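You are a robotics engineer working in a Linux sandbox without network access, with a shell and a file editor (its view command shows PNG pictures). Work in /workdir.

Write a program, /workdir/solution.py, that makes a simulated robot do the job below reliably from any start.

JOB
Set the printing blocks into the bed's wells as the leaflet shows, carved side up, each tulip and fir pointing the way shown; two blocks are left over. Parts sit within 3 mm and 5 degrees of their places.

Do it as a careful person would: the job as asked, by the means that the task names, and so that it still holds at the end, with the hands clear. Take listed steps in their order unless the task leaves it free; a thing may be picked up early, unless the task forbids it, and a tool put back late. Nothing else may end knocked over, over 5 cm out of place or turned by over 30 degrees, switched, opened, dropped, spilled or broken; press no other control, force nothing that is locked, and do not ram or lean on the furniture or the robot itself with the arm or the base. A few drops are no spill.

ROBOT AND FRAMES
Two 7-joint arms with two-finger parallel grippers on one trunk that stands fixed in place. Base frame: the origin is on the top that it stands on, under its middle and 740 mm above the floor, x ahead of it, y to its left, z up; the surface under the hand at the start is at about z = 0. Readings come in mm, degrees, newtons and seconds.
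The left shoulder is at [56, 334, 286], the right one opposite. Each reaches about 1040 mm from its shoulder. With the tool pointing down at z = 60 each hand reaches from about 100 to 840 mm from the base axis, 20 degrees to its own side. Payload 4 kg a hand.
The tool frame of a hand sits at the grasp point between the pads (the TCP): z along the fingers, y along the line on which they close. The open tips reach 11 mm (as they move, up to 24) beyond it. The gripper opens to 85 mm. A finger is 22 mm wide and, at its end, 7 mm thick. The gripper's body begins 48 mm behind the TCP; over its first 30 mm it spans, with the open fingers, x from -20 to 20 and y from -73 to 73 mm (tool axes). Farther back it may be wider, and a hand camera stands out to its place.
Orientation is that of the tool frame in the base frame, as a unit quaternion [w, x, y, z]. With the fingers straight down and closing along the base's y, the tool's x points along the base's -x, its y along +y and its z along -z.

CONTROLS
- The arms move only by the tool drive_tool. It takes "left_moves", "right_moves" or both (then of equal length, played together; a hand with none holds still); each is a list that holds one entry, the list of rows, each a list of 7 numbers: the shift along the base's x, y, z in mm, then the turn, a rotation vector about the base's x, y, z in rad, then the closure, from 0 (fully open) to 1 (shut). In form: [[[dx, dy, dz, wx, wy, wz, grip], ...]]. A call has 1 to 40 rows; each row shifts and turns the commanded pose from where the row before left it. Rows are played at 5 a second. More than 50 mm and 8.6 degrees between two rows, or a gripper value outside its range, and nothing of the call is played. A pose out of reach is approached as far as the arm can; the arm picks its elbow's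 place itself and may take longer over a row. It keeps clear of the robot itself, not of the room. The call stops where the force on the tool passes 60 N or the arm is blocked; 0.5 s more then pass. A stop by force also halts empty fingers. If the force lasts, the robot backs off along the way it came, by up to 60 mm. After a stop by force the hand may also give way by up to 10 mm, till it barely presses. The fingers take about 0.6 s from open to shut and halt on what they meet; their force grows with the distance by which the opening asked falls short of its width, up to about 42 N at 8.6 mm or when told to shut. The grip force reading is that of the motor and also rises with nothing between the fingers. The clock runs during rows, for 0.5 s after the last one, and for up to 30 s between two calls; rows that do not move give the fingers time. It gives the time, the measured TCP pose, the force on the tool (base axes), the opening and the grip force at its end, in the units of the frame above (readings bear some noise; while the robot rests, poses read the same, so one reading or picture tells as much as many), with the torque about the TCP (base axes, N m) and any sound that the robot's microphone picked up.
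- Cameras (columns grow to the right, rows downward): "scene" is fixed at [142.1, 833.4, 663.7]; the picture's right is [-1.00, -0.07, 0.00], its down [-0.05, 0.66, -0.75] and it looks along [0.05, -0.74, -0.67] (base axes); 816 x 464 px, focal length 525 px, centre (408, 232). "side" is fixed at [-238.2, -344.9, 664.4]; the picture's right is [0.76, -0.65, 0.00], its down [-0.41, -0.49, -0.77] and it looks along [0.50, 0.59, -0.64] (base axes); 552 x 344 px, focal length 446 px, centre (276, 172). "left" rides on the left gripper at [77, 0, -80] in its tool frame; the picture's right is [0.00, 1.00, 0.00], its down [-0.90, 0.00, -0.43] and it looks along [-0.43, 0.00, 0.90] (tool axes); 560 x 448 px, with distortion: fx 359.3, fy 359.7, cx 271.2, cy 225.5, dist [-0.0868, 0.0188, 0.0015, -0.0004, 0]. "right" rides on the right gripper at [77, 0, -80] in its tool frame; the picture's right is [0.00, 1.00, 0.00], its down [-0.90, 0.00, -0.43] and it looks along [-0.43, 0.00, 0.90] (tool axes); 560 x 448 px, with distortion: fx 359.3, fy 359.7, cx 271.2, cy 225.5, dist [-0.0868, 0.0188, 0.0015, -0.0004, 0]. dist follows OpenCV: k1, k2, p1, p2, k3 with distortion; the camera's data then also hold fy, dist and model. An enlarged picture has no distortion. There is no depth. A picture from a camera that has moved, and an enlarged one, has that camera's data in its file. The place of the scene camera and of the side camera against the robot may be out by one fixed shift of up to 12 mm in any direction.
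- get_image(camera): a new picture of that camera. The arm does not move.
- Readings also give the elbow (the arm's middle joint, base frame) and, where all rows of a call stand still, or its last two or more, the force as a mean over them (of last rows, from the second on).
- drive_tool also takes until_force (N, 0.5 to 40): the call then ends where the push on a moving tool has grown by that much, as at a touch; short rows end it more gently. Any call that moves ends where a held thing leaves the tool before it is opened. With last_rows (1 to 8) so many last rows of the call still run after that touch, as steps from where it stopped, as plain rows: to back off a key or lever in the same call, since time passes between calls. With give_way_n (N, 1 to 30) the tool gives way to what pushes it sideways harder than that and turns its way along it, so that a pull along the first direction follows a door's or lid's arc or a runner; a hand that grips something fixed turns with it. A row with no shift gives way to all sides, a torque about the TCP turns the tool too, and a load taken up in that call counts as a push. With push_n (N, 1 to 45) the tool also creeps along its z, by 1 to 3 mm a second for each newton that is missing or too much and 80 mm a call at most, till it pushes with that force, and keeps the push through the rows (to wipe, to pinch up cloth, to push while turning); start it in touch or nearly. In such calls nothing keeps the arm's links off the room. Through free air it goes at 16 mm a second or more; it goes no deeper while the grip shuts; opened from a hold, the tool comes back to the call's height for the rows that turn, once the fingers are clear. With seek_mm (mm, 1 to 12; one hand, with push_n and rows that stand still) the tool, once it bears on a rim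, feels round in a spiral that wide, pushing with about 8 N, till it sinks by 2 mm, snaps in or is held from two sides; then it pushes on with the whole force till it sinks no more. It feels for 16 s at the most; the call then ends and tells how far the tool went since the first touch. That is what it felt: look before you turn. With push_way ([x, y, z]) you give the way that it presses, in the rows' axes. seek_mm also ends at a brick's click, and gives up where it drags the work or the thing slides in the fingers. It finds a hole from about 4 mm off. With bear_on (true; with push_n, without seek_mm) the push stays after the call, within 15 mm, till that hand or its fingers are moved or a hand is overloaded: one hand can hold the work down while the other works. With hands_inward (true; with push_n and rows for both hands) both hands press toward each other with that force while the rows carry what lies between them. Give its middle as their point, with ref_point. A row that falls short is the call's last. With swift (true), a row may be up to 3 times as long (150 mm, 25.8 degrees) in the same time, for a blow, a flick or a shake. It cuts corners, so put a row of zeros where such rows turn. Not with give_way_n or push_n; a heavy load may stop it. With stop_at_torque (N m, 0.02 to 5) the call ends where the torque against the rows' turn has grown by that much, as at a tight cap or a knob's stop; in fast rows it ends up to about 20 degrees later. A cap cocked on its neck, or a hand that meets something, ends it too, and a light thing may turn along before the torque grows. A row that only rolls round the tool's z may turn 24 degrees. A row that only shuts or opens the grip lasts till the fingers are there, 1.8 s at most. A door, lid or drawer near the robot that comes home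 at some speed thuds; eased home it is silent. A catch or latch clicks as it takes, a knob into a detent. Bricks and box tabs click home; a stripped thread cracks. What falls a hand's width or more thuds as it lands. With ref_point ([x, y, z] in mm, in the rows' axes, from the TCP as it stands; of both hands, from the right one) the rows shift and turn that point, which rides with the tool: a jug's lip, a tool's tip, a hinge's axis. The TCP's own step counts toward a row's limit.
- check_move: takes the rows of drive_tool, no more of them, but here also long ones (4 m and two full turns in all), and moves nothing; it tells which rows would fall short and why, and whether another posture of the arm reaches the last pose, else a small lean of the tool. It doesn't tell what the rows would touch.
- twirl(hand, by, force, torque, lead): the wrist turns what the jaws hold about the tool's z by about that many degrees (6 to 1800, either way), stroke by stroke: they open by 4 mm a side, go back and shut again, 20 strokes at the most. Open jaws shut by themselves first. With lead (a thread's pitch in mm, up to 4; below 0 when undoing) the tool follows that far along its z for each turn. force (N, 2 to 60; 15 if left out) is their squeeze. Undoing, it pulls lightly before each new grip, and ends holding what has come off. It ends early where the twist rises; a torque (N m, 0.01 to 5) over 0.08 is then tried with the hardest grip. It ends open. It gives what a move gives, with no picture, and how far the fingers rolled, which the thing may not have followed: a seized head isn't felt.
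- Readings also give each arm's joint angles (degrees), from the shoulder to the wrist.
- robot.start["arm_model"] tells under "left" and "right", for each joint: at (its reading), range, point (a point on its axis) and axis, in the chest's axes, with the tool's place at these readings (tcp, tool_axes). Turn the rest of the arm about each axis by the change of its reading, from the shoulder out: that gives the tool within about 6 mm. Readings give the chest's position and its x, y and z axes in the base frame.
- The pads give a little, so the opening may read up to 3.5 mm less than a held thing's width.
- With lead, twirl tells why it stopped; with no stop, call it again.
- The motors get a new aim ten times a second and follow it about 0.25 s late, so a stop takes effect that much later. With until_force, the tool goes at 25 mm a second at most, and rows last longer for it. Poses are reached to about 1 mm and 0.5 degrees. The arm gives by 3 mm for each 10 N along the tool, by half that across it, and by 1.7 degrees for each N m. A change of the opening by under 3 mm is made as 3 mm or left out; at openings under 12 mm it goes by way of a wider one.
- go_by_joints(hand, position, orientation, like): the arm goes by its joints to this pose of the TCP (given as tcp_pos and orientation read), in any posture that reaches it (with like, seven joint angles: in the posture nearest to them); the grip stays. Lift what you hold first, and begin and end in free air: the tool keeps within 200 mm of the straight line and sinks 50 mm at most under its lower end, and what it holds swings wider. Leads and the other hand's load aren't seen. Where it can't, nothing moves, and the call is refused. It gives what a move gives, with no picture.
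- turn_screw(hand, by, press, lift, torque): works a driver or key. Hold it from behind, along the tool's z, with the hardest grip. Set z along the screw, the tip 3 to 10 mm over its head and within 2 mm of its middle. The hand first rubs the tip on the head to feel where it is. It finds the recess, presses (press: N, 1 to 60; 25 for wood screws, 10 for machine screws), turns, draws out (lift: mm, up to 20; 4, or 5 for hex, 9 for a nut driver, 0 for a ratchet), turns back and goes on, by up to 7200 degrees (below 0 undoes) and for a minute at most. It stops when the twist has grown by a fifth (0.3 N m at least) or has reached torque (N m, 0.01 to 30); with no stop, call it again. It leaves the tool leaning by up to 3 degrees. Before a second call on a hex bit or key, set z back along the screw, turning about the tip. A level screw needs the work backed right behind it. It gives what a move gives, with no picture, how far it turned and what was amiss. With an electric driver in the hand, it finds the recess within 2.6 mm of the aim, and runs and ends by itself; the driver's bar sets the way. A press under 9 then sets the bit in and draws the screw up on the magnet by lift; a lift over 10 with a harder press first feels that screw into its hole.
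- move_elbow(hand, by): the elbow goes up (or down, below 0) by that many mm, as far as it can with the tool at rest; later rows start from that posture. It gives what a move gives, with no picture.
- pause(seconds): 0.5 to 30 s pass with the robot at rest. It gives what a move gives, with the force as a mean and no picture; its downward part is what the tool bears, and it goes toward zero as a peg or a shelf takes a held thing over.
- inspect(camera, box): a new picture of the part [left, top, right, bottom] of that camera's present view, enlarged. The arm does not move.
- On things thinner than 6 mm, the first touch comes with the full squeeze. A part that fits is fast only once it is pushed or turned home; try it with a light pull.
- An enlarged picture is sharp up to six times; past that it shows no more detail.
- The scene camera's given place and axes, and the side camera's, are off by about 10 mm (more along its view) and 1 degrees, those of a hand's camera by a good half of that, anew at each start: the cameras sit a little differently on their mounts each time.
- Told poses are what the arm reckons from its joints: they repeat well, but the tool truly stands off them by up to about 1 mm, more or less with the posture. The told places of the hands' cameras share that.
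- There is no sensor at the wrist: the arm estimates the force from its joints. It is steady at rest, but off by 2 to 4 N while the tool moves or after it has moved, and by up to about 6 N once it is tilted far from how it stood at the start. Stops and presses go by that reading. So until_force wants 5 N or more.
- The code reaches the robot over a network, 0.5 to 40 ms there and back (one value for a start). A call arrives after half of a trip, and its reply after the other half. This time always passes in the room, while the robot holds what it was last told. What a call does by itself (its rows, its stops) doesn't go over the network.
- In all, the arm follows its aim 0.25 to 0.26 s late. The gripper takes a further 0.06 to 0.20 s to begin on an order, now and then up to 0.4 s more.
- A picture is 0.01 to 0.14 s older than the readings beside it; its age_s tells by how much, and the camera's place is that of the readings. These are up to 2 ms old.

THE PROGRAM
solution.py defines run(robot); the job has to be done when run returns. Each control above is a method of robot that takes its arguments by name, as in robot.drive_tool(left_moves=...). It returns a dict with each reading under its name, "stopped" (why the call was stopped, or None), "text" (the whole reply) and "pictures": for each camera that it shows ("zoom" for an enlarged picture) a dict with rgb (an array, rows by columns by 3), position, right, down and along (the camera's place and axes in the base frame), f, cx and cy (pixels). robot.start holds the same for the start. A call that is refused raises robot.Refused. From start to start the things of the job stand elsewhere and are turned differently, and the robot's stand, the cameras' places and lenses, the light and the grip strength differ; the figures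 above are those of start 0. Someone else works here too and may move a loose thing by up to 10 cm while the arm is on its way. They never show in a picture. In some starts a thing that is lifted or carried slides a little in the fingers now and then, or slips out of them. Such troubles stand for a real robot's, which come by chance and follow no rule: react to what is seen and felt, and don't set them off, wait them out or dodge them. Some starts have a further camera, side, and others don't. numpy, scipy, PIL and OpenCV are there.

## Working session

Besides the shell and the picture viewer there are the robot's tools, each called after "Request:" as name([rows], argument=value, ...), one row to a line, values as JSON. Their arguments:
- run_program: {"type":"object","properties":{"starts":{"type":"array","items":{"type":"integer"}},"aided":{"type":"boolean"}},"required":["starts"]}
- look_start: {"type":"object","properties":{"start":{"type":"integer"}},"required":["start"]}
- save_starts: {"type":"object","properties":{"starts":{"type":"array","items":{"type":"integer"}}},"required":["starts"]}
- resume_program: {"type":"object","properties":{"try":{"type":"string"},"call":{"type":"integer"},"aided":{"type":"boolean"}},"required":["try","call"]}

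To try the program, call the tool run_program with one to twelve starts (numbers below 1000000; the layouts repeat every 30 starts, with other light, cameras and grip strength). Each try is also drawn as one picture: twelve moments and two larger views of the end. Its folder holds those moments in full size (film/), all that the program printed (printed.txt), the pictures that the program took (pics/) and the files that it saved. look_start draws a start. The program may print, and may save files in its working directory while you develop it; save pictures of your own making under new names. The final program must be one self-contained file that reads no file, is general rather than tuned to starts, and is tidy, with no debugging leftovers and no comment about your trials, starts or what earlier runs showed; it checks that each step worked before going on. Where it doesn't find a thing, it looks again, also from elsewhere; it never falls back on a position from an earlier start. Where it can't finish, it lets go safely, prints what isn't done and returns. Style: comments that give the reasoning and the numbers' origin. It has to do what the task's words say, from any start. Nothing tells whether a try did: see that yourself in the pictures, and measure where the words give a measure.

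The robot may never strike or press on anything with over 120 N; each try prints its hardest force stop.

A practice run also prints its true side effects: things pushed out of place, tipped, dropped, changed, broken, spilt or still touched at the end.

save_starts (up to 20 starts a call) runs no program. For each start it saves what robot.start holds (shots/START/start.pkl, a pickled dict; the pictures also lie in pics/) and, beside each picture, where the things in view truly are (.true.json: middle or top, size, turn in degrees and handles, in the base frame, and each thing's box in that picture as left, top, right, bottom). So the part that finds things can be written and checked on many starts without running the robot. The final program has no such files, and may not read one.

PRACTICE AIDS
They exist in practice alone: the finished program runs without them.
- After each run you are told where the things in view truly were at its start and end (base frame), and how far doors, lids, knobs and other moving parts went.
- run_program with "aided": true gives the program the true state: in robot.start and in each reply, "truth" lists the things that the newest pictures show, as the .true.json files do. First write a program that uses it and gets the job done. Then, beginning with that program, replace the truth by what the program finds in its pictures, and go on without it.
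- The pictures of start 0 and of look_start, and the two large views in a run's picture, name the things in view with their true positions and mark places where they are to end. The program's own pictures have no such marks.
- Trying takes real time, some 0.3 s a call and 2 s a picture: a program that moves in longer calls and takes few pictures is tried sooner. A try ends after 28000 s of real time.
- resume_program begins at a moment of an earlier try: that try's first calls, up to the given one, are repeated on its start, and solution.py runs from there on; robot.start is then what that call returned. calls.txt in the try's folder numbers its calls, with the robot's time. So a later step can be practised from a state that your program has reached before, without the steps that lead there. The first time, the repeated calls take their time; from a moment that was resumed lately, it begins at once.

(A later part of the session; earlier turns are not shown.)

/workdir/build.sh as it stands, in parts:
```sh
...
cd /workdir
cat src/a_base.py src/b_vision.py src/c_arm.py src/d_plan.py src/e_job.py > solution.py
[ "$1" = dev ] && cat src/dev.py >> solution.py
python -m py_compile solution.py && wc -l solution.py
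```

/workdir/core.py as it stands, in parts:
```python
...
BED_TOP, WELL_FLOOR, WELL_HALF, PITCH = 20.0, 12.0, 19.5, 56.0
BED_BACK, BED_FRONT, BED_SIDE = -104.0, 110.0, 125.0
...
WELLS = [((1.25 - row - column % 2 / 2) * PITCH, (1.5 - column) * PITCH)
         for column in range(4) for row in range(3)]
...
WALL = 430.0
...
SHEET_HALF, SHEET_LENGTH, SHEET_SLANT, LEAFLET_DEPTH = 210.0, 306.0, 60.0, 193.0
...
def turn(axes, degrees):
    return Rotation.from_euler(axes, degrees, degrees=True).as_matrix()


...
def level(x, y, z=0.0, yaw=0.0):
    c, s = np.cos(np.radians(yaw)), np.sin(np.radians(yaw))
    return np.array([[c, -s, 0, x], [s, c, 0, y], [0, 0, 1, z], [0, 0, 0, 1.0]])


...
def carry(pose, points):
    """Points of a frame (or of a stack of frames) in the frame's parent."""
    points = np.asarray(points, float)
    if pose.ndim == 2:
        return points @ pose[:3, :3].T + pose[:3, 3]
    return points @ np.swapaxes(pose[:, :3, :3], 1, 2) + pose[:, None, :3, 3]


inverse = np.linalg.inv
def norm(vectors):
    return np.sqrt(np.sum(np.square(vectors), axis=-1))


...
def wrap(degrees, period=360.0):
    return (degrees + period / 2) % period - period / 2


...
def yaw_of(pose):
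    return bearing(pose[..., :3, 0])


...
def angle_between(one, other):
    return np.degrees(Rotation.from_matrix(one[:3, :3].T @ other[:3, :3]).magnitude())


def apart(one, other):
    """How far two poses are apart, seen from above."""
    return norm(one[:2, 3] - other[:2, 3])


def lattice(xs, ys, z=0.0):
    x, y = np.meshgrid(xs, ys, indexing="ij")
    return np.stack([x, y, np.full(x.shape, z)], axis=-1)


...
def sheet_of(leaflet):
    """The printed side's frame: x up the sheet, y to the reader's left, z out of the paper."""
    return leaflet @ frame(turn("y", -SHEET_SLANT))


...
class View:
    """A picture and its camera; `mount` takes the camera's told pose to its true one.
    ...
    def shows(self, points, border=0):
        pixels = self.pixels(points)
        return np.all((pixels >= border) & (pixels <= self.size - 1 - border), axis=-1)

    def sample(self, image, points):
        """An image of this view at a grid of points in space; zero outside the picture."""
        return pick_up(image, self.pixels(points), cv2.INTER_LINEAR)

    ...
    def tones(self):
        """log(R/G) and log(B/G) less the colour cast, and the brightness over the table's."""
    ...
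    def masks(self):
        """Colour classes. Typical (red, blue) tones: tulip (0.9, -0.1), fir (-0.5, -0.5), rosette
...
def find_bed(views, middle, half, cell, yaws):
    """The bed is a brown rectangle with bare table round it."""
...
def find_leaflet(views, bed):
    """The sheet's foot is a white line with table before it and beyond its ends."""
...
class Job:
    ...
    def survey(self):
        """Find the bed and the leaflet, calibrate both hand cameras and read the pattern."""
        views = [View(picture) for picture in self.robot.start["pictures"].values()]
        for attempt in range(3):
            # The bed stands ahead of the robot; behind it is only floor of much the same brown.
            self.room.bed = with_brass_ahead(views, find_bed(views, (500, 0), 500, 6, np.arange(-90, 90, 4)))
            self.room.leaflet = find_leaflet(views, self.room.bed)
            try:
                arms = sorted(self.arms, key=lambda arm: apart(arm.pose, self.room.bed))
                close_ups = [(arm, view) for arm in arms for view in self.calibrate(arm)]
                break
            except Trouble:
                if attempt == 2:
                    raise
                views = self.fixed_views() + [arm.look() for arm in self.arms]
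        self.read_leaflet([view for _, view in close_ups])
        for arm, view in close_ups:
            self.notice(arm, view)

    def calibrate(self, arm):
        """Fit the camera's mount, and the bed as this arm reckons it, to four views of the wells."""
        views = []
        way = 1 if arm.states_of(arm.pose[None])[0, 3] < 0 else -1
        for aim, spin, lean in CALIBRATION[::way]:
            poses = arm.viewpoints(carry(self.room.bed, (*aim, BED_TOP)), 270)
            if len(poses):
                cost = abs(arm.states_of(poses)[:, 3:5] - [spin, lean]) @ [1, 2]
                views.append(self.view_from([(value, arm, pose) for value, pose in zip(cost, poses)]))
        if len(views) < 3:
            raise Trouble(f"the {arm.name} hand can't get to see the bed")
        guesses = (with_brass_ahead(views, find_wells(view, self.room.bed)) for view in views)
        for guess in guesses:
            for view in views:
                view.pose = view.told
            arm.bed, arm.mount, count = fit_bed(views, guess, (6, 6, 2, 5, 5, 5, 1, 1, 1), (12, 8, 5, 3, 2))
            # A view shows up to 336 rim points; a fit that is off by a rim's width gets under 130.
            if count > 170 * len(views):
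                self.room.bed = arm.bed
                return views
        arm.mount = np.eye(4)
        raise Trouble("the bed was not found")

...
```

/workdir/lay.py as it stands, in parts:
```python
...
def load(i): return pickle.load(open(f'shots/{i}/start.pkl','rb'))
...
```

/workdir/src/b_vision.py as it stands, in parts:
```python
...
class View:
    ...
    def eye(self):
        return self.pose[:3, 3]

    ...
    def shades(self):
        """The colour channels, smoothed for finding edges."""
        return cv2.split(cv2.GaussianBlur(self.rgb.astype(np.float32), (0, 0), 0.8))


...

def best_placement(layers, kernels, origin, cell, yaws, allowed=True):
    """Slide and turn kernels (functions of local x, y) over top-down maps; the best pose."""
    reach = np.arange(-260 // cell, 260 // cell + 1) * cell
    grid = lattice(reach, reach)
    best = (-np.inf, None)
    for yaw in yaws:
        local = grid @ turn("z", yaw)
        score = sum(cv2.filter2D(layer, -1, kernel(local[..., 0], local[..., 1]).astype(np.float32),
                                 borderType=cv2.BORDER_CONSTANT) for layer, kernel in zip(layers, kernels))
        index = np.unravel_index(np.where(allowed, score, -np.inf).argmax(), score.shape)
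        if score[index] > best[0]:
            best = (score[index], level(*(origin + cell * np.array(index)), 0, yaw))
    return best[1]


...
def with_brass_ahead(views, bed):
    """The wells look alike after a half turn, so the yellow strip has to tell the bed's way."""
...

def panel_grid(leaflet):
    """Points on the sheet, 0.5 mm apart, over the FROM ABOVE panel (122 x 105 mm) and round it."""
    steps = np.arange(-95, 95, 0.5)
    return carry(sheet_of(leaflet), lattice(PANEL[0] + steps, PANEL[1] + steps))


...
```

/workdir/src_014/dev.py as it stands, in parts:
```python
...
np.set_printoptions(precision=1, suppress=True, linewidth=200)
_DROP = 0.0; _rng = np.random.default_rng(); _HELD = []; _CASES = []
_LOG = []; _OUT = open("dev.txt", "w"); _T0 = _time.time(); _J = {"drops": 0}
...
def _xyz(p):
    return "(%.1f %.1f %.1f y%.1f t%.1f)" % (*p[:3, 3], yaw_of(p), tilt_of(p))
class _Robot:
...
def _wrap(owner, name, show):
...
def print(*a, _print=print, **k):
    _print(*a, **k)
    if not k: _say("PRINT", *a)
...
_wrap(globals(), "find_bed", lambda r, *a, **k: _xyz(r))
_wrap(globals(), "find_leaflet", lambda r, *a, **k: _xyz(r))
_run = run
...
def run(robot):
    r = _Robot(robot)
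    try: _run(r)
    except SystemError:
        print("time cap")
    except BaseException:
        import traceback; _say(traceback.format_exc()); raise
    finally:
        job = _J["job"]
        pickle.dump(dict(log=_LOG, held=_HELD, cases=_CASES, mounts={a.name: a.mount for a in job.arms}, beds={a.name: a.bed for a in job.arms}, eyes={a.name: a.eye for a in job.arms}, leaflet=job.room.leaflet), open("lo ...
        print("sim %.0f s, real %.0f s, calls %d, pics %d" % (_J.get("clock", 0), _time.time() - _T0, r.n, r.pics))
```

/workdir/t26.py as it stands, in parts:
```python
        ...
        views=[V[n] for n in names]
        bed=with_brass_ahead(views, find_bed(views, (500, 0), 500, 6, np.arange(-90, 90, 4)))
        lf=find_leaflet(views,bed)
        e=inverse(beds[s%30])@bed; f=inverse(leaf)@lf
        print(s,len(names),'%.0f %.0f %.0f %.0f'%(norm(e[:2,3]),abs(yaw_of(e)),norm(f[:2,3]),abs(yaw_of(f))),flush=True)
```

View /workdir/v/t27.png

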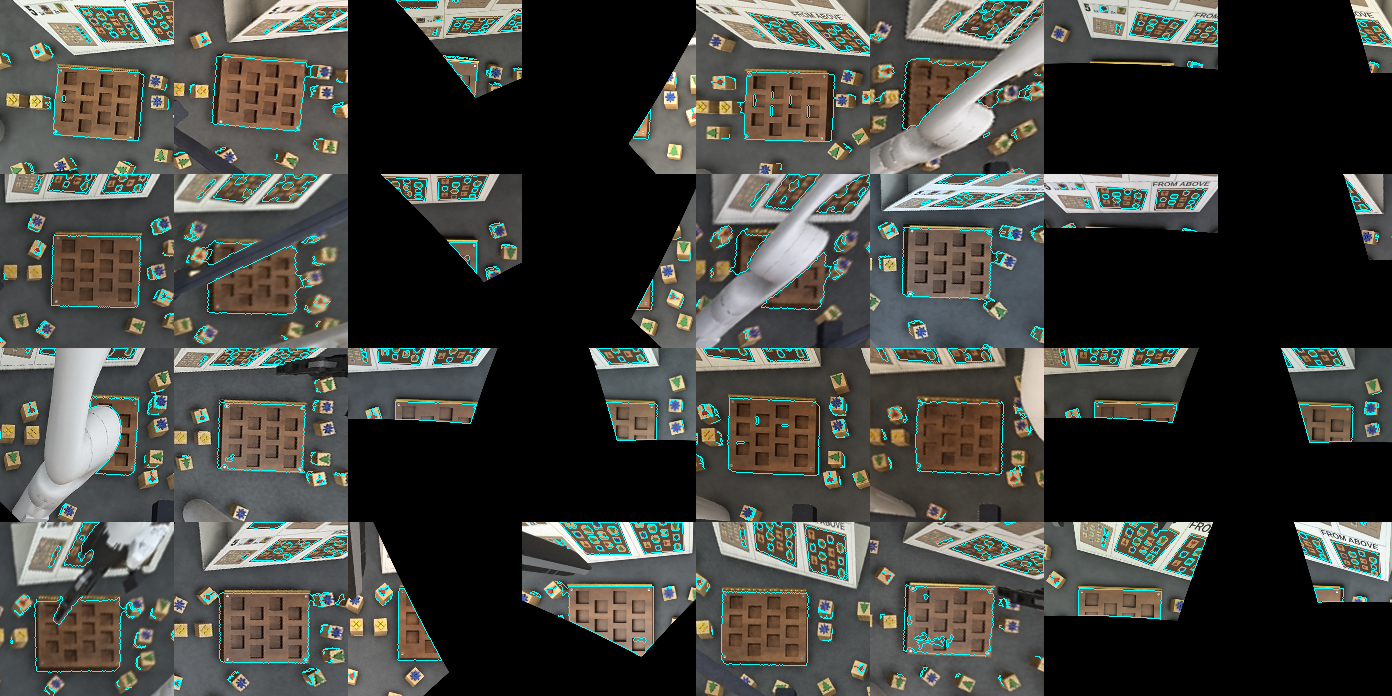

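```bash
cd /workdir && python - <<'E'
import json
for s in (0,30,1020,1003,13):
    j=json.load(open('shots/%d/pics/000_scene.true.json'%s))
    print(s,[{k:t[k] for k in t if k not in('box',)} for t in j if 'block' not in t['name']])
E
sed -n 1,130p src/c_arm.py
```

```text
# ---- The robot and what it has to keep clear of ----

# Link lengths from robot.start["arm_model"].
UPPER_ARM, FOREARM, WRIST_TO_TCP = 420.8, 314.3, 309.5
# The elbow's range lets the wrist be 244 to 735 mm from the shoulder; some reserve is kept.
NEAREST, FARTHEST = 252.0, 724.0
# The joints' ranges, with the third and the fifth kept short of a flip.
JOINT_BOUNDS = np.array([172, 124, 115, 146, 115, 116, 173])
# The fingers' ends lie this far beyond the TCP on a block (measured by touch), and are this wide.
FINGER_TIP, FINGER_WIDTH = 22.3, 22.0
# The hand as balls (x, y, z, radius) in the tool frame. The first rows are fingers and load.
HAND = np.array([
    (0, 0, 14, 20), (0, 28, 9, 14), (0, -28, 9, 14), (0, 32, -15, 17), (0, -32, -15, 17),
    (0, 42, -45, 24), (0, -42, -45, 24), (0, 30, -75, 28), (0, -30, -75, 28),  # linkage
    (0, 0, -100, 40), (0, 0, -135, 42), (0, 0, -180, 40), (0, 0, -225, 46), (0, 0, -268, 52),
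    (0, 0, -310, 55),  # gripper body and wrist
    (80, 0, -97, 22), (55, 24, -151, 33), (55, -24, -151, 33), (-42, 0, -97, 24),  # camera, boxes
], float)
FINGER_BALLS = 5
SQUEEZE = 18.0  # by so much a ball may stand out from the part that it covers
# Balls along the forearm and the upper arm, as shares of the way from the elbow.
FOREARM_BALLS, UPPER_ARM_BALLS = np.linspace(0, 0.8, 5), np.linspace(0.15, 0.75, 5)
RADII = np.concatenate([HAND[:, 3], [62, 55, 50, 48, 48], np.full(5, 52)])
# Rods (start, end, radius): the foot, plate, pole and head of the mast between the arms.
MAST = [((0, 0, 0), (0, 0, 40), 50), ((-82, 0, 90), (42, 0, 90), 34),
        ((0, 0, 100), (-165, 0, 880), 17), ((-200, 0, 920), (-150, 0, 920), 70)]
# The tool pointing straight down with its camera toward +x.
DOWN = np.diag([1.0, -1.0, -1.0])
# Largest row, a little under the limits of drive_tool (mm, degrees).
ROW_SHIFT, ROW_TURN = 44.0, 7.6
# Routes are planned in states: azimuth and radius of the wrist about the shoulder, height of the
# TCP, spin of the camera from outward, lean and roll. A straight line between two states keeps the
# wrist in reach and the last joint off its stop, which lies at a spin of 180 degrees.
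STATE_RANGE = (-160, 200, 70, -155, -35, 0), (160, 700, 480, 155, 30, 0)
STATE_ROW = np.array([6, ROW_SHIFT, ROW_SHIFT, 9, ROW_TURN, ROW_TURN])  # about one row of each


def from_rods(points, rods):
    """Distance of points from the nearest rod's surface."""
    gaps = []
    for start, end, radius in rods:
        offset, line = points - start, np.subtract(end, start)
        share = np.clip(offset @ line / (line @ line), 0, 1)
        gaps.append(norm(offset - share[..., None] * line) - radius)
    return np.min(gaps, axis=0)


def from_balls(balls, others):
    """Least gap between each arm posture in `balls` and any posture in `others`."""
    others, radii = others.reshape(-1, 3), np.resize(RADII, others.size // 3)
    squares = np.sum(balls ** 2, axis=-1)[..., None] + np.sum(others ** 2, axis=-1) - 2 * balls @ others.T
    return ((np.sqrt(np.maximum(squares, 0)) - radii).min(axis=-1) - RADII).min(axis=-1)


class Room:
    """The bed, the leaflet and the wall, as far as they are known."""

    def __init__(self):
        self.bed = self.leaflet = None
        self.margin = 45.0  # the fixed cameras place the leaflet only to about 35 mm

    def from_leaflet(self, points):
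        """Distance from the wedge of the sheet and its prop; never more than the true one."""
        x, y, z = np.moveaxis(carry(inverse(self.leaflet), points), -1, 0)
        sin, cos = np.sin(np.radians(SHEET_SLANT)), np.cos(np.radians(SHEET_SLANT))
        side_view = np.maximum.reduce([z * cos - x * sin, -x, x - LEAFLET_DEPTH, z - SHEET_LENGTH * sin])
        beyond_end = abs(y) - SHEET_HALF
        return np.where((side_view > 0) & (beyond_end > 0), np.hypot(side_view, beyond_end),
                        np.maximum(side_view, beyond_end))

    def gaps(self, balls):
        """For each ball of an arm: the room left sideways, and above what lies on the table."""
        depth = carry(inverse(self.bed), balls)[..., 0]
        # Along the wall stand cops and ledgers, up to 150 mm high.
        back = np.maximum(WALL - 110 - depth, balls[..., 2] - 170)
        around = np.minimum.reduce([self.from_leaflet(balls) - self.margin, WALL - depth, back])
        floor = MOTIF_TOP + WELL_FLOOR * over_bed(self.bed, balls, RADII)
        return around - RADII, balls[..., 2] - RADII - floor - 4


def paced(poses, stride=1.0):
    """Rows (shift, turn) that follow a chain of poses, speeding up and slowing down gently."""
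    rotations = Rotation.from_matrix(poses[:, :3, :3])
    turns = np.degrees((rotations[1:] * rotations[:-1].inv()).magnitude())
    needs = np.maximum(norm(np.diff(poses[:, :3, 3], axis=0)) / ROW_SHIFT, turns / ROW_TURN) / stride
    clock = np.cumsum([0, *(needs + 1e-6)])
    count = int(np.ceil(clock[-1])) + 2
    speed = np.minimum(np.minimum(np.arange(count), np.arange(count)[::-1]) + 1, 3)
    ticks = np.minimum(np.cumsum([0, *speed]) * clock[-1] / speed.sum(), clock[-1])
    places = np.column_stack([np.interp(ticks, clock, values) for values in poses[:, :3, 3].T])
    turned = Slerp(clock, rotations)(ticks)
    return np.column_stack([np.diff(places, axis=0), (turned[1:] * turned[:-1].inv()).as_rotvec()])


def rows_between(states, others):
    return norm((states[:, None] - others) / STATE_ROW)


def along_trail(trail, count):
    """So many evenly spread states along a chain of straight lines."""
    clock = np.cumsum([0, *norm(np.diff(trail, axis=0) / STATE_ROW) + 1e-9])
    return np.column_stack([np.interp(np.linspace(0, clock[-1], count), clock, values) for values in trail.T])


def tips_of(tree):
    return np.array([trail[-1] for trail in tree])


def grow(tree, aims, free):
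    """Add to a tree (a list of trails) a free step of up to eight rows toward each aim."""
    nearest = rows_between(aims, tips_of(tree)).argmin(axis=1)
    starts = tips_of(tree)[nearest]
    steps = (aims - starts) / np.maximum(norm((aims - starts) / STATE_ROW) / 8, 1)[:, None]
    lines = starts[:, None] + np.linspace(0.1, 1, 10)[:, None] * steps[:, None]
    reached = free(lines).cumprod(axis=1).sum(axis=1)
    tree += [np.vstack([tree[index], line[count - 1]]) for index, line, count in zip(nearest, lines, reached) if count]


def straightened(trail, free):
    """A trail with its corners cut as far as is free, from both ends in turn."""
    for _ in range(4):
        knots = np.vstack([trail[:1], np.stack([(trail[:-1] + trail[1:]) / 2, trail[1:]], axis=1).reshape(-1, 6)])
        kept = [0]
        while kept[-1] < len(knots) - 1:
            clear = free(np.linspace(knots[kept[-1]], knots[kept[-1] + 1:], 30, axis=1)).all(axis=1)
            kept.append(kept[-1] + 1 + np.flatnonzero(clear).max(initial=0))
        trail = knots[kept[::-1]]
    return trail

Traceback (most recent call last):
  File "<stdin>", line 4, in <module>
TypeError: string indices must be integers, not 'str'
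```

```bash
cd /workdir && cat lay.py | head -20; python - <<'E'
import json
for s in (0,30,1020,1003,13,1010,20):
    j=json.load(open('shots/%d/pics/000_scene.true.json'%s))
    if s==0: print(list(j))
    print(s,[(t['name'],t.get('centre'),t.get('yaw')) for t in j['things'] if 'block' not in t['name']])
E
grep -rh "leaflet\|bed" runs/013_start13/*.txt | head -8 | cut -c1-250; ls runs/013_start13
```

```text
import pickle,cv2,numpy as np,json
def load(i): return pickle.load(open(f'shots/{i}/start.pkl','rb'))
def things(i):
    T={}
    import glob
    for j in (i,i+30,i+60):
      for f in glob.glob(f'shots/{j}/pics/*.true.json'):
        for t in json.load(open(f))['things']:
            T[(t['name'],tuple(t['centre']))]=t
    return list(T.values())
if __name__=='__main__':
  ims=[]
  S=0.26
  for i in range(30):
    im=np.full((250,370,3),255,np.uint8)
    def px(p): return (int(185-p[1]*S),int(215-p[0]*S))
    for c,r in (((60,330),48),((60,-330),48),((0,0),45)):
        cv2.circle(im,px(c),int(r*S),(0,0,0),1)
    for t in things(i):
        a=np.radians(t['yaw']);R=np.array([[np.cos(a),-np.sin(a)],[np.sin(a),np.cos(a)]])
['time_s', 'things']
0 [('leaflet', [561.0, 45.0, 133.0], -100.0)]
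30 [('leaflet', [561.0, 45.0, 133.0], -100.0)]
1020 [('leaflet', [561.0, 45.0, 133.0], -100.0)]
1003 [('leaflet', [578.0, 13.0, 133.0], -103.0), ('sample ledger', [660.0, -458.0, 30.0], -94.0)]
13 [('leaflet', [578.0, 13.0, 133.0], -103.0), ('sample ledger', [660.0, -458.0, 30.0], -94.0), ('sample ledger', [660.0, -465.0, 10.0], -94.0)]
1010 [('leaflet', [585.0, -43.0, 133.0], -35.0)]
20 [('leaflet', [585.0, -43.0, 133.0], -35.0)]
   0.0 find_bed (306.0 64.0 0.0 y2.0 t0.0)
   0.0 find_leaflet (480.9 20.6 0.0 y-14.0 t0.0)
  11.4 fit_bed count 1167 moved (0.8 -4.5 0.0 y1.3 t0.0)
  11.4 calibrate left bed (304.8 99.5 0.0 y0.3 t0.0) mount [-0.53, -4.58, 6.82, 0.08, 0.16, -0.4]
  28.7 fit_bed count 908 moved (-2.6 -3.7 0.0 y1.8 t0.0)
  28.7 calibrate right bed (306.1 99.9 0.0 y0.6 t0.0) mount [-2.27, -0.45, -0.52, -0.49, 0.44, -1.07]
  28.7 find_leaflet (486.1 27.0 0.0 y-13.4 t0.0)
  35.8 find_leaflet (486.1 32.0 0.0 y-13.4 t0.0)
calls.txt
dev.txt
film
film.png
log.pkl
pics
printed.txt
solution.py
```

```bash
cd /workdir && cat > t28.py <<'E'
import core
from core import *
import pickle,os,sys,json,glob
beds=pickle.load(open('beds.pkl','rb')); beds[12]=level(392,246,0,-45)
def bp(layers, kernels, origin, cell, yaws, allowed=True):
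    reach = np.arange(-260 // cell, 260 // cell + 1) * cell
    grid = lattice(reach, reach)
    best = (-np.inf, None)
    for yaw in yaws:
        local = grid @ turn("z", yaw)
        score = sum(cv2.filter2D(layer, -1, kernel(local[..., 0], local[..., 1]).astype(np.float32),
                                 borderType=cv2.BORDER_CONSTANT) for layer, kernel in zip(layers, kernels))
        index = np.unravel_index(np.where(allowed, score, -np.inf).argmax(), score.shape)
        if score[index] > best[0]:
            best = (score[index], level(*(origin + cell * np.array(index)), 0, yaw))
    bp.score=best[0]
    return best[1]
core.best_placement=bp
strip = lattice(np.arange(70.0, 150, 2), np.arange(-100.0, 101, 5), BED_TOP)
def yellowness(views,pose):
    return sum(view.sample(np.maximum(-view.tones[1] - view.tones[0] - 0.15, 0), carry(pose, strip)).mean(axis=1).max() for view in views)
S=sorted(map(int,os.listdir('shots')))[int(sys.argv[1])::2]
out=[]
for s in S:
    P=pickle.load(open('shots/%d/start.pkl'%s,'rb'))['pictures']
    L=[t for f in glob.glob('shots/%d/pics/*.true.json'%s) for t in json.load(open(f))['things'] if t['name']=='leaflet'][0]; leaf=level(*L['centre'][:2],0,L['yaw']+90)@level(-96,0)
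    V={n:View(p) for n,p in P.items()}
    true=45*round(yaw_of(beds[s%30])/45)
    for names in (list(V),[n for n in V if n!='side']):
        views=[V[n] for n in names]
        rough=find_bed(views, (500, 0), 500, 6, np.arange(-90, 90, 4))
        rows=[]
        for q in (0,90,180,270):
            bed=find_bed(views, rough[:2,3], 270, 6, yaw_of(rough)+q+np.arange(-8,9,4)); b=bp.score
            lf=find_leaflet(views,bed); l=bp.score
            f=inverse(leaf)@lf
            sheet=carry(sheet_of(lf),lattice(np.arange(5,300.,6),np.arange(-205,206.,6)))
            t=[(v.sample(v.masks['table'],sheet).sum(),v.sample(v.masks['white'],sheet).sum(),v.shows(sheet).sum()) for v in views]
            t=np.sum(t,axis=0)
            rows.append((abs(wrap(yaw_of(bed)-true)),b,l,yellowness(views,bed),t[0]/max(t[2],1),t[1]/max(t[2],1),f[0,3],f[1,3],yaw_of(f),yaw_of(bed),*bed[:2,3]))
        out.append((s,len(names),np.array(sorted(rows))))
pickle.dump(out,open('q%s.pkl'%sys.argv[1],'wb'))
E
(timeout 570 python t28.py 0 & timeout 570 python t28.py 1; wait); cat > t29.py <<'E'
import pickle,numpy as np
np.set_printoptions(precision=2,suppress=True,linewidth=200)
O=pickle.load(open('q0.pkl','rb'))+pickle.load(open('q1.pkl','rb'))
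for name,w in dict(bed=(1,0,0,0,0),leaf=(0,1,0,0,0),brass=(0,0,1,0,0),table=(0,0,0,-1,0),white=(0,0,0,0,1),bl=(1,1,0,0,0),blb=(1,1,0.5,0,0),all=(1,1,0.5,-1,1)).items():
    m=[( (r[:,1:6]@w)[0]-(r[:,1:6]@w)[1:].max(),s,n) for s,n,r in O]; m.sort()
    print(name,'wrong',sum(x[0]<=0 for x in m),'median %.2f'%m[len(m)//2][0],[(round(float(a),2),b,c) for a,b,c in m[:5]])
E=np.array([r[0] for s,n,r in O])
print('yaw err max',E[:,0].max(),'leaflet err x',np.percentile(E[:,6],[0,1,50,99,100]),'y',np.percentile(E[:,7],[0,1,5,50,95,99,100]),'yaw',np.percentile(E[:,8],[0,1,50,99,100]))
E
python t29.py
```

```text
bed wrong 272 median 0.00 [(-0.17, 1052, 3), (-0.16, 25, 3), (-0.15, 1065, 3), (-0.1, 1019, 4), (-0.1, 1073, 3)]
leaf wrong 8 median 0.51 [(-0.2, 1028, 3), (-0.16, 1086, 3), (-0.08, 1058, 3), (-0.07, 1071, 3), (-0.07, 3, 3)]
brass wrong 1 median 0.51 [(-0.02, 1082, 3), (0.01, 12, 3), (0.02, 1092, 3), (0.05, 32, 3), (0.07, 1049, 4)]
table wrong 12 median 0.28 [(-0.19, 1055, 3), (-0.13, 1028, 3), (-0.11, 1077, 3), (-0.08, 1010, 3), (-0.07, 1070, 3)]
white wrong 50 median 0.16 [(-0.35, 5, 3), (-0.31, 1010, 3), (-0.29, 1066, 3), (-0.21, 1059, 3), (-0.19, 33, 3)]
bl wrong 8 median 0.54 [(-0.2, 1028, 3), (-0.16, 1086, 3), (-0.08, 1058, 3), (-0.07, 1071, 3), (-0.07, 3, 3)]
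blb wrong 0 median 0.82 [(0.0, 1028, 3), (0.07, 1086, 3), (0.15, 1058, 3), (0.2, 61, 3), (0.21, 12, 3)]
all wrong 2 median 1.37 [(-0.29, 1028, 3), (-0.14, 5, 3), (0.16, 1057, 3), (0.23, 1070, 3), (0.25, 1010, 3)]
yaw err max 9.0 leaflet err x [-25.62 -24.19   0.45  34.35  49.95] y [-77.59 -30.67 -23.85   2.84  28.82  65.31  78.01] yaw [-5.   -2.29 -0.    3.    5.  ]
```

```bash
cd /workdir && cat > t29.py <<'E'
import pickle,numpy as np
np.set_printoptions(precision=2,suppress=True,linewidth=200)
O=pickle.load(open('q0.pkl','rb'))+pickle.load(open('q1.pkl','rb'))
for prior in (0,1):
  for w in [(1,1,1,0,0),(1,1,2,0,0),(1,1,3,0,0),(0,1,2,0,0),(0,1,1,0,0),(0,1,3,0,0)]:
    m=[]
    for s,n,r in O:
        v=r[:,1:6]@w-prior*9*(abs(r[:,9])>100); m.append(((v[0]-v[1:].max())/np.linalg.norm(w[1:]),s,n))
    m.sort()
    print(prior,w,'wrong',sum(x[0]<=0 for x in m),'median %.2f'%m[len(m)//2][0],[(round(float(a),2),b,c) for a,b,c in m[:5]])
for s,n,r in O:
    if abs(r[0,6])>30 or abs(r[0,7])>50: print(s,n,r[0,6:9])
E
python t29.py
```

```text
0 (1, 1, 1, 0, 0) wrong 0 median 0.79 [(0.15, 1028, 3), (0.17, 12, 3), (0.2, 1092, 3), (0.21, 1086, 3), (0.24, 2, 4)]
0 (1, 1, 2, 0, 0) wrong 0 median 0.73 [(0.13, 12, 3), (0.17, 1092, 3), (0.21, 1092, 4), (0.24, 2, 4), (0.24, 5, 3)]
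0 (1, 1, 3, 0, 0) wrong 0 median 0.70 [(0.11, 12, 3), (0.15, 1092, 3), (0.18, 1092, 4), (0.21, 1082, 3), (0.23, 2, 4)]
0 (0, 1, 2, 0, 0) wrong 0 median 0.71 [(0.13, 12, 3), (0.19, 1092, 4), (0.21, 1092, 3), (0.24, 2, 4), (0.24, 5, 3)]
0 (0, 1, 1, 0, 0) wrong 0 median 0.75 [(0.15, 1028, 3), (0.17, 12, 3), (0.21, 1086, 3), (0.24, 2, 4), (0.24, 5, 3)]
0 (0, 1, 3, 0, 0) wrong 0 median 0.67 [(0.11, 12, 3), (0.16, 1092, 4), (0.18, 1092, 3), (0.22, 1049, 4), (0.23, 16, 3)]
1 (1, 1, 1, 0, 0) wrong 0 median 1.03 [(0.28, 1092, 4), (0.28, 12, 3), (0.36, 1092, 3), (0.4, 2, 4), (0.43, 1049, 4)]
1 (1, 1, 2, 0, 0) wrong 0 median 0.88 [(0.18, 12, 3), (0.21, 1092, 4), (0.24, 1092, 3), (0.3, 1082, 3), (0.3, 1049, 4)]
1 (1, 1, 3, 0, 0) wrong 0 median 0.79 [(0.13, 12, 3), (0.17, 1092, 3), (0.18, 1092, 4), (0.21, 1082, 3), (0.24, 1049, 4)]
1 (0, 1, 2, 0, 0) wrong 0 median 0.76 [(0.17, 12, 3), (0.19, 1092, 4), (0.25, 16, 3), (0.27, 2, 4), (0.28, 1092, 3)]
1 (0, 1, 1, 0, 0) wrong 0 median 0.85 [(0.24, 1092, 4), (0.26, 12, 3), (0.3, 16, 3), (0.31, 27, 3), (0.31, 2, 4)]
1 (0, 1, 3, 0, 0) wrong 0 median 0.71 [(0.12, 12, 3), (0.16, 1092, 4), (0.2, 1092, 3), (0.22, 1049, 4), (0.23, 16, 3)]
10 3 [ 33.87 -20.13   0.  ]
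1058 3 [12.33 78.01 -3.  ]
1076 4 [12.57 68.9  -5.  ]
1090 3 [35.51 35.21  0.  ]
1092 4 [  5.94 -77.59   0.  ]
27 4 [15.05 52.61 -2.  ]
1013 4 [49.95 30.99 -1.  ]
1013 3 [49.49 33.87 -1.  ]
1017 4 [10.29 63.85 -0.  ]
1053 3 [ 31.84 -15.63   0.  ]
1057 4 [ 4.75 73.95 -2.  ]
```

```bash
cd /workdir && grep -n "namedtuple\|find_leaflet\|find_bed\|find_wells\|with_brass\|best_placement" src/*.py fake.py && python - <<'E'
p='src/b_vision.py'; s=open(p).read()
a=s.index('def best_placement('); b=s.index('def panel_grid(')
new='''Placement = namedtuple("Placement", "score pose")


def best_placement(layers, kernels, origin, cell, yaws, allowed=True):
    """Slide and turn kernels (functions of local x, y) over top-down maps."""
    reach = np.arange(-260 // cell, 260 // cell + 1) * cell
    grid = lattice(reach, reach)
    best = Placement(-np.inf, None)
    for yaw in yaws:
        local = grid @ turn("z", yaw)
        score = sum(cv2.filter2D(layer, -1, kernel(local[..., 0], local[..., 1]).astype(np.float32),
                                 borderType=cv2.BORDER_CONSTANT) for layer, kernel in zip(layers, kernels))
        index = np.unravel_index(np.where(allowed, score, -np.inf).argmax(), score.shape)
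        if score[index] > best.score:
            best = Placement(score[index], level(*(origin + cell * np.array(index)), 0, yaw))
    return best


def top_down(views, name, middle, half, cell, z):
    """The share of views in which each cell of a square at height z has a colour class."""
    steps = np.arange(-half, half + 1, cell)
    grid = lattice(middle[0] + steps, middle[1] + steps, z)
    shown = sum(view.shows(grid) for view in views)
    return (sum(view.sample(view.masks[name], grid) for view in views) / np.maximum(shown, 1)).astype(np.float32)


def brass_ahead(views, bed):
    """How much the views show a yellow line within 40 mm of where the bed's brass strip would be."""
    strip = carry(bed, lattice(BED_FRONT + np.arange(-40.0, 40, 2), np.arange(-100.0, 101, 5), BED_TOP))
    return sum(view.sample(np.maximum(-view.tones[0] - view.tones[1] - 0.15, 0), strip).mean(axis=1).max()
               for view in views)


def find_leaflet(views, bed):
    """The sheet's foot is a white line with table before it and beyond its ends."""
    def white(x, y):
        paper = (x > 0) & (x < 14) & (abs(y) < SHEET_HALF)
        before = (x < 0) & (x > -14) & (abs(y) < SHEET_HALF)
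        beyond = (abs(x - 4) < 8) & (abs(y) > SHEET_HALF) & (abs(y) < SHEET_HALF + 40)
        return paper / paper.sum() - 0.75 * before / before.sum() - 0.25 * beyond / beyond.sum()

    # The leaflet stands behind the bed and faces about the same way, so only that strip is searched.
    middle, half, cell = carry(bed, (190, 0, 0))[:2], 420, 5
    steps = np.arange(-half, half + 1, cell)
    local = carry(inverse(bed), lattice(middle[0] + steps, middle[1] + steps))
    allowed = (local[..., 0] > BED_FRONT) & (local[..., 0] < WALL - 130) & (abs(local[..., 1]) < 200)
    layers = [top_down(views, name, middle, half, cell, 0.0) for name in ("white", "table")]
    return best_placement(layers, [white, lambda x, y: -white(x, y)], middle - half, cell,
                          yaw_of(bed) + np.arange(-24, 25, 2), allowed)


def find_bed(views):
    """The bed is a brown rectangle with bare table round it.

    It is nearly square and an arm may hide half of it, so its brass strip and the leaflet behind
    that strip have a say in which way it faces.
    """
    def inside(x, y, margin=0):
        return (x > BED_BACK - margin) & (x < -BED_BACK + margin) & (abs(y) < BED_SIDE + margin)

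    def brown(x, y):
        ring = inside(x, y, 30) & ~inside(x, y)
        return inside(x, y) / inside(x, y).sum() - ring / ring.sum()

    def placed(yaws):
        return best_placement(layers, [brown, lambda x, y: -brown(x, y)], middle - half, cell, yaws)

    def merit(bed):
        return bed.score + brass_ahead(views, bed.pose) + find_leaflet(views, bed.pose).score

    # The robot stands on the reader's side of the bed; behind it is only floor of much the same brown.
    middle, half, cell = np.array([500, 0]), 500, 6
    layers = [top_down(views, name, middle, half, cell, BED_TOP) for name in ("brown", "table")]
    ways = yaw_of(placed(np.arange(-90, 90, 4)).pose) + np.arange(-180, 181, 90)
    return max((placed(way + np.arange(-8, 9, 4)) for way in ways[abs(ways) < 100]), key=merit).pose


def find_wells(view, bed):
    """Place a roughly known bed to about 2 mm by the dark-to-bright steps at its wells' rims."""
    steps = np.arange(-190.0, 191, 2)
    grid = lattice(bed[0, 3] + steps, bed[1, 3] + steps, BED_TOP)
    light = np.log(view.sample(view.shades[0], grid) + 8)
    brown = cv2.erode(view.sample(view.masks["brown"], grid), np.ones((3, 3), np.uint8))
    contrast = np.clip(light - cv2.GaussianBlur(light, (0, 0), 2), -0.1, 0.1) * brown

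    def rims(x, y):
        outside = np.min([np.maximum(abs(x - u), abs(y - v)) for u, v in WELLS], axis=0) - WELL_HALF
        return np.sign(outside) * (abs(outside) < 4)

    def board(x, y):
        # A slight pull toward the brown board rules out a match that is off by a whole well.
        return 0.005 * ((x > BED_BACK) & (x < -BED_BACK) & (abs(y) < BED_SIDE))

    return best_placement([contrast, brown - view.sample(view.masks["table"], grid)], [rims, board],
                          grid[0, 0, :2], 2, yaw_of(bed) + np.arange(-15, 16, 1.5)).pose


'''
s=s[:a]+new+s[b:]
open(p,'w').write(s)
p='src/e_job.py'; s=open(p).read()
s=s.replace('''            # The bed stands ahead of the robot; behind it is only floor of much the same brown.
            self.room.bed = with_brass_ahead(views, find_bed(views, (500, 0), 500, 6, np.arange(-90, 90, 4)))
            self.room.leaflet = find_leaflet(views, self.room.bed)
''','''            self.room.bed = find_bed(views)
            self.room.leaflet = find_leaflet(views, self.room.bed).pose
''')
s=s.replace('''        guesses = (with_brass_ahead(views, find_wells(view, self.room.bed)) for view in views)
        for guess in guesses:
            for view in views:
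''','''        for wells in (find_wells(view, self.room.bed) for view in views):
            # The wells look alike after a half turn.
            guess = max((wells, wells @ level(0, 0, 0, 180)), key=lambda bed: brass_ahead(views, bed))
            for view in views:
''')
s=s.replace("self.room.leaflet = find_leaflet(views, self.room.bed)\n","self.room.leaflet = find_leaflet(views, self.room.bed).pose\n")
open(p,'w').write(s)
p='src/dev.py'; s=open(p).read()
s=s.replace('_wrap(globals(), "find_leaflet", lambda r, *a, **k: _xyz(r))','_wrap(globals(), "find_leaflet", lambda r, *a, **k: "%s %.2f" % (_xyz(r.pose), r.score))')
open(p,'w').write(s)
p='t26.py'; s=open(p).read()
s=s.replace("bed=with_brass_ahead(views, find_bed(views, (500, 0), 500, 6, np.arange(-90, 90, 4)))","bed=find_bed(views)").replace("lf=find_leaflet(views,bed)","lf=find_leaflet(views,bed).pose")
s=s.replace("S=sorted","""TB=[level(305,y) for y in(50,100,150)]+[level(392,246,0,-45),level(321,-173,0,45),level(392,-243,0,45),level(321,176,0,-45)]
S=sorted""").replace("e=inverse(beds[s%30])@bed","e=inverse(min(TB,key=lambda b:apart(b,bed)))@bed")
open(p,'w').write(s)
E
./build.sh && cp solution.py core.py && python lint.py; sed -n 100,173p src/a_base.py
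(timeout 570 python t26.py 0 > g1.txt 2>&1 & timeout 570 python t26.py 1 > g2.txt 2>&1; wait); cat g1.txt g2.txt | wc -l;  cat g1.txt g2.txt | awk '$4>7 || $3>36 || $5>55 || $6>8 {print $0, "  layout", $1%30}' | sort -n
```

```text
src/a_base.py:9:from collections import namedtuple
src/b_vision.py:320:def best_placement(layers, kernels, origin, cell, yaws, allowed=True):
src/b_vision.py:343:def find_bed(views, middle, half, cell, yaws):
src/b_vision.py:353:    return best_placement(layers, [brown, lambda x, y: -brown(x, y)], np.subtract(middle, half), cell, yaws)
src/b_vision.py:356:def find_wells(view, bed):
src/b_vision.py:372:    return best_placement([contrast, brown - view.sample(view.masks["table"], grid)], [rims, board],
src/b_vision.py:376:def with_brass_ahead(views, bed):
src/b_vision.py:390:def find_leaflet(views, bed):
src/b_vision.py:404:    return best_placement(layers, [white, lambda x, y: -white(x, y)], middle - half, cell,
src/d_plan.py:11:Plan = namedtuple("Plan", "cost arm block hold opening target well")
src/dev.py:90:_wrap(globals(), "find_bed", lambda r, *a, **k: _xyz(r))
src/dev.py:91:_wrap(globals(), "find_leaflet", lambda r, *a, **k: _xyz(r))
src/e_job.py:75:            self.room.bed = with_brass_ahead(views, find_bed(views, (500, 0), 500, 6, np.arange(-90, 90, 4)))
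src/e_job.py:76:            self.room.leaflet = find_leaflet(views, self.room.bed)
src/e_job.py:100:        guesses = (with_brass_ahead(views, find_wells(view, self.room.bed)) for view in views)
src/e_job.py:114:            self.room.leaflet = find_leaflet(views, self.room.bed)
src/e_job.py:118:                self.room.leaflet = find_leaflet(views, self.room.bed)
fake.py:98:    core.find_bed=lambda *a:F.bed@off
fake.py:99:    core.with_brass_ahead=lambda v,b:b
fake.py:100:    core.find_wells=lambda v,b:F.bed
fake.py:102:    core.find_leaflet=lambda v,b:F.leaflet@(loff if len(v)<6 else np.eye(4))
1915 solution.py
used once: []
[] []
inverse = np.linalg.inv


def norm(vectors):
    return np.sqrt(np.sum(np.square(vectors), axis=-1))


def unit(vectors):
    return vectors / (norm(vectors)[..., None] + 1e-9)


def wrap(degrees, period=360.0):
    return (degrees + period / 2) % period - period / 2


def bearing(vector):
    return np.degrees(np.arctan2(vector[..., 1], vector[..., 0]))


def yaw_of(pose):
    return bearing(pose[..., :3, 0])


def tilt_of(pose):
    return np.degrees(np.arccos(np.clip(pose[2, 2], -1, 1)))


def angle_between(one, other):
    return np.degrees(Rotation.from_matrix(one[:3, :3].T @ other[:3, :3]).magnitude())


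def apart(one, other):
    """How far two poses are apart, seen from above."""
    return norm(one[:2, 3] - other[:2, 3])


def lattice(xs, ys, z=0.0):
    x, y = np.meshgrid(xs, ys, indexing="ij")
    return np.stack([x, y, np.full(x.shape, z)], axis=-1)


def corners(low, high):
    return np.array(list(product(*zip(low, high))), float)


BLOCK_CORNERS = corners((-BLOCK_HALF, -BLOCK_HALF, 0), (BLOCK_HALF, BLOCK_HALF, MOTIF_TOP))
BODY_MIDDLE = np.array([0, 0, BODY_TOP / 2])


def middle_of(block):
    return carry(block, BODY_MIDDLE)


def about_middle(moves):
    """Moves in a block's frame, turning about its middle instead of its origin."""
    return frame(position=BODY_MIDDLE) @ moves @ frame(position=-BODY_MIDDLE)


def is_level(block):
    """Whether a block stands flat, carved side up, on the table or in a well or on the bed."""
    return tilt_of(block) < 4 and block[2, 3] < BED_TOP + 4


def over_bed(bed, points, margin=0.0):
    local = carry(inverse(bed), points)
    return ((local[..., 0] > BED_BACK - margin) & (local[..., 0] < BED_FRONT + margin)
            & (abs(local[..., 1]) < BED_SIDE + margin))


def sheet_of(leaflet):
    """The printed side's frame: x up the sheet, y to the reader's left, z out of the paper."""
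    return leaflet @ frame(turn("y", -SHEET_SLANT))


272
12 3 73 1 4 0   layout 12
16 3 37 2 16 1   layout 16
19 3 11 9 33 0   layout 19
28 3 93 1 30 2   layout 28
28 4 89 1 8 0   layout 28
1010 3 39 1 25 1   layout 20
1013 3 24 43 60 1   layout 23
1013 4 2 2 59 1   layout 23
1014 3 50 1 9 1   layout 24
1017 4 9 2 65 0   layout 27
1018 3 126 1 37 0   layout 28
1018 4 107 1 29 2   layout 28
1044 3 38 1 23 1   layout 24
1046 4 16 43 7 1   layout 26
1048 3 102 1 9 2   layout 28
1048 4 98 1 20 2   layout 28
1057 4 9 1 74 2   layout 7
1058 3 8 1 79 3   layout 8
1076 3 17 45 2 1   layout 26
1076 4 4 2 70 5   layout 26
1077 3 39 2 5 0   layout 27
1077 4 39 2 34 0   layout 27
1078 3 93 1 29 2   layout 28
1078 4 93 1 27 2   layout 28
1082 3 95 8 8 1   layout 2
1088 3 47 1 27 1   layout 8
1092 4 15 5 78 0   layout 12
```

```bash
cd /workdir && sed -n 92,112p fake.py && python - <<'E'
p='fake.py'; s=open(p).read()
s=s.replace("core.with_brass_ahead=lambda v,b:b","core.brass_ahead=lambda v,b:-angle_between(b,F.bed)")
s=s.replace("core.find_leaflet=lambda v,b:F.leaflet@(loff if len(v)<6 else np.eye(4))","core.find_leaflet=lambda v,b:Placement(1,F.leaflet@(loff if len(v)<6 else np.eye(4)))")
open(p,'w').write(s)
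p='src/dev.py'; s=open(p).read()
s=s.replace("_DROP = 0.0;","_NOSIDE = False; _DROP = 0.0;")
s=s.replace("    r = _Robot(robot)\n","    r = _Robot(robot)\n    if _NOSIDE: r.start = dict(r.start, pictures={k: v for k, v in r.start['pictures'].items() if k != 'side'})\n")
open(p,'w').write(s)
E
./fa.sh | cut -c1-130
```

```text
        if camera in s.arm:
            c=s.arm[camera].pose@s.arm[camera].eye; p.update(position=c[:3,3],right=c[:3,0],down=c[:3,1],along=c[:3,2])
        return {'pictures':{camera:p,'zoom':p}}
    def inspect(s,camera,box): return s.get_image(camera)
def stub(F,rng):
    off=level(*rng.normal(size=2)*10,0,rng.normal()*1.5); loff=level(*rng.normal(size=2)*15,0,rng.normal()*2)
    core.find_bed=lambda *a:F.bed@off
    core.with_brass_ahead=lambda v,b:b
    core.find_wells=lambda v,b:F.bed
    core.fit_bed=lambda v,b,*a:(F.bed,np.eye(4),999)
    core.find_leaflet=lambda v,b:F.leaflet@(loff if len(v)<6 else np.eye(4))
    core.read_panel=lambda *a:PAT
    def visible(job,view,p):
        px=view.pixels(p); a=job.arms[0]; eye=view.pose[:3,3]
        fixed=eye[2]>640
        ok=view.shows(p,15)&a.in_sight(eye,p)
        return ok if fixed else ok&((px[...,1]<0.7*view.size[1])|(abs(px[...,0]-271)<60))
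    def motifs_in(job,view):
        for b in F.blocks:
            p=carry(b.pose,(0,0,26))
            if visible(job,view,p) and not any(norm(job.seat(w)[:3,3]-b.pose[:3,3])<8 for w in job.filled): yield b.kind,b,p
1915 solution.py
0 OK  sim 237 cpu 15 calls 136 checks 41 noway 0 {'room': 15, 'arms': 89, 'swivel': 39} [] [] 0
1 OK  sim 227 cpu 13 calls 126 checks 41 noway 0 {'room': 50, 'arms': 34, 'swivel': 41} [] [] 0
2 OK  sim 237 cpu 14 calls 125 checks 38 noway 0 {'room': 16, 'arms': 23, 'swivel': 44} [] [] 0
3 OK  sim 230 cpu 13 calls 126 checks 41 noway 0 {'room': 6, 'arms': 59, 'swivel': 47} [] [] 0
4 OK  sim 257 cpu 13 calls 130 checks 40 noway 0 {'room': 5, 'arms': 43, 'swivel': 61} [] [] 0
5 OK  sim 248 cpu 17 calls 128 checks 38 noway 2 {'room': 5, 'arms': 25, 'swivel': 42} [] ['Trying another way, as the right arm f
6 OK  sim 271 cpu 21 calls 143 checks 45 noway 3 {'room': 3, 'arms': 71, 'swivel': 58} [] [] 0
7 OK  sim 243 cpu 16 calls 131 checks 44 noway 2 {'room': 7, 'arms': 25, 'swivel': 43} [] ['Trying another way, as the left arm fo
8 OK  sim 238 cpu 15 calls 128 checks 41 noway 0 {'room': 56, 'arms': 40, 'swivel': 45} [] [] 0
9 OK  sim 233 cpu 13 calls 128 checks 39 noway 0 {'room': 6, 'arms': 48, 'swivel': 41} [] [] 0
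10 OK  sim 272 cpu 15 calls 135 checks 45 noway 0 {'room': 21, 'arms': 31, 'swivel': 54} [] [] 0
11 OK  sim 226 cpu 13 calls 126 checks 40 noway 0 {'room': 16, 'arms': 80, 'swivel': 45} [] [] 0
12 OK  sim 209 cpu 14 calls 123 checks 37 noway 0 {'room': 17, 'arms': 44, 'swivel': 42} [] [] 0
13 OK  sim 241 cpu 17 calls 126 checks 39 noway 0 {'room': 28, 'arms': 50, 'swivel': 39} [] [] 0
14 OK  sim 284 cpu 19 calls 141 checks 44 noway 0 {'room': 14, 'arms': 54, 'swivel': 48} [] [] 0
15 OK  sim 220 cpu 14 calls 124 checks 37 noway 0 {'room': 16, 'arms': 26, 'swivel': 47} [] [] 0
16 OK  sim 252 cpu 17 calls 135 checks 41 noway 0 {'room': 21, 'arms': 23, 'swivel': 50} [] [] 0
17 OK  sim 275 cpu 18 calls 140 checks 45 noway 0 {'room': 2, 'arms': 30, 'swivel': 35} [] [] 0
18 OK  sim 222 cpu 12 calls 127 checks 39 noway 0 {'room': 13, 'arms': 34, 'swivel': 47} [] [] 0
19 OK  sim 262 cpu 18 calls 146 checks 44 noway 0 {'room': 20, 'arms': 34, 'swivel': 41} [] [] 0
20 OK  sim 239 cpu 16 calls 134 checks 41 noway 0 {'room': 5, 'arms': 32, 'swivel': 37} [] [] 0
21 OK  sim 242 cpu 14 calls 127 checks 42 noway 0 {'room': 22, 'arms': 49, 'swivel': 42} [] [] 0
22 OK  sim 242 cpu 15 calls 133 checks 41 noway 0 {'room': 0, 'arms': 35, 'swivel': 41} [] [] 0
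23 OK  sim 275 cpu 15 calls 147 checks 46 noway 0 {'room': 14, 'arms': 50, 'swivel': 57} [] [] 0
24 OK  sim 241 cpu 13 calls 129 checks 43 noway 1 {'room': 2, 'arms': 50, 'swivel': 43} [] [] 0
25 OK  sim 259 cpu 13 calls 130 checks 40 noway 0 {'room': 2, 'arms': 29, 'swivel': 54} ['joints'] [] 0
26 OK  sim 218 cpu 11 calls 123 checks 37 noway 0 {'room': 14, 'arms': 41, 'swivel': 40} [] [] 0
27 OK  sim 255 cpu 15 calls 129 checks 41 noway 1 {'room': 28, 'arms': 41, 'swivel': 54} [] [] 0
28 OK  sim 251 cpu 15 calls 127 checks 41 noway 0 {'room': 15, 'arms': 28, 'swivel': 40} [] [] 0
29 OK  sim 211 cpu 12 calls 125 checks 39 noway 1 {'room': 14, 'arms': 32, 'swivel': 49} [] [] 0
```

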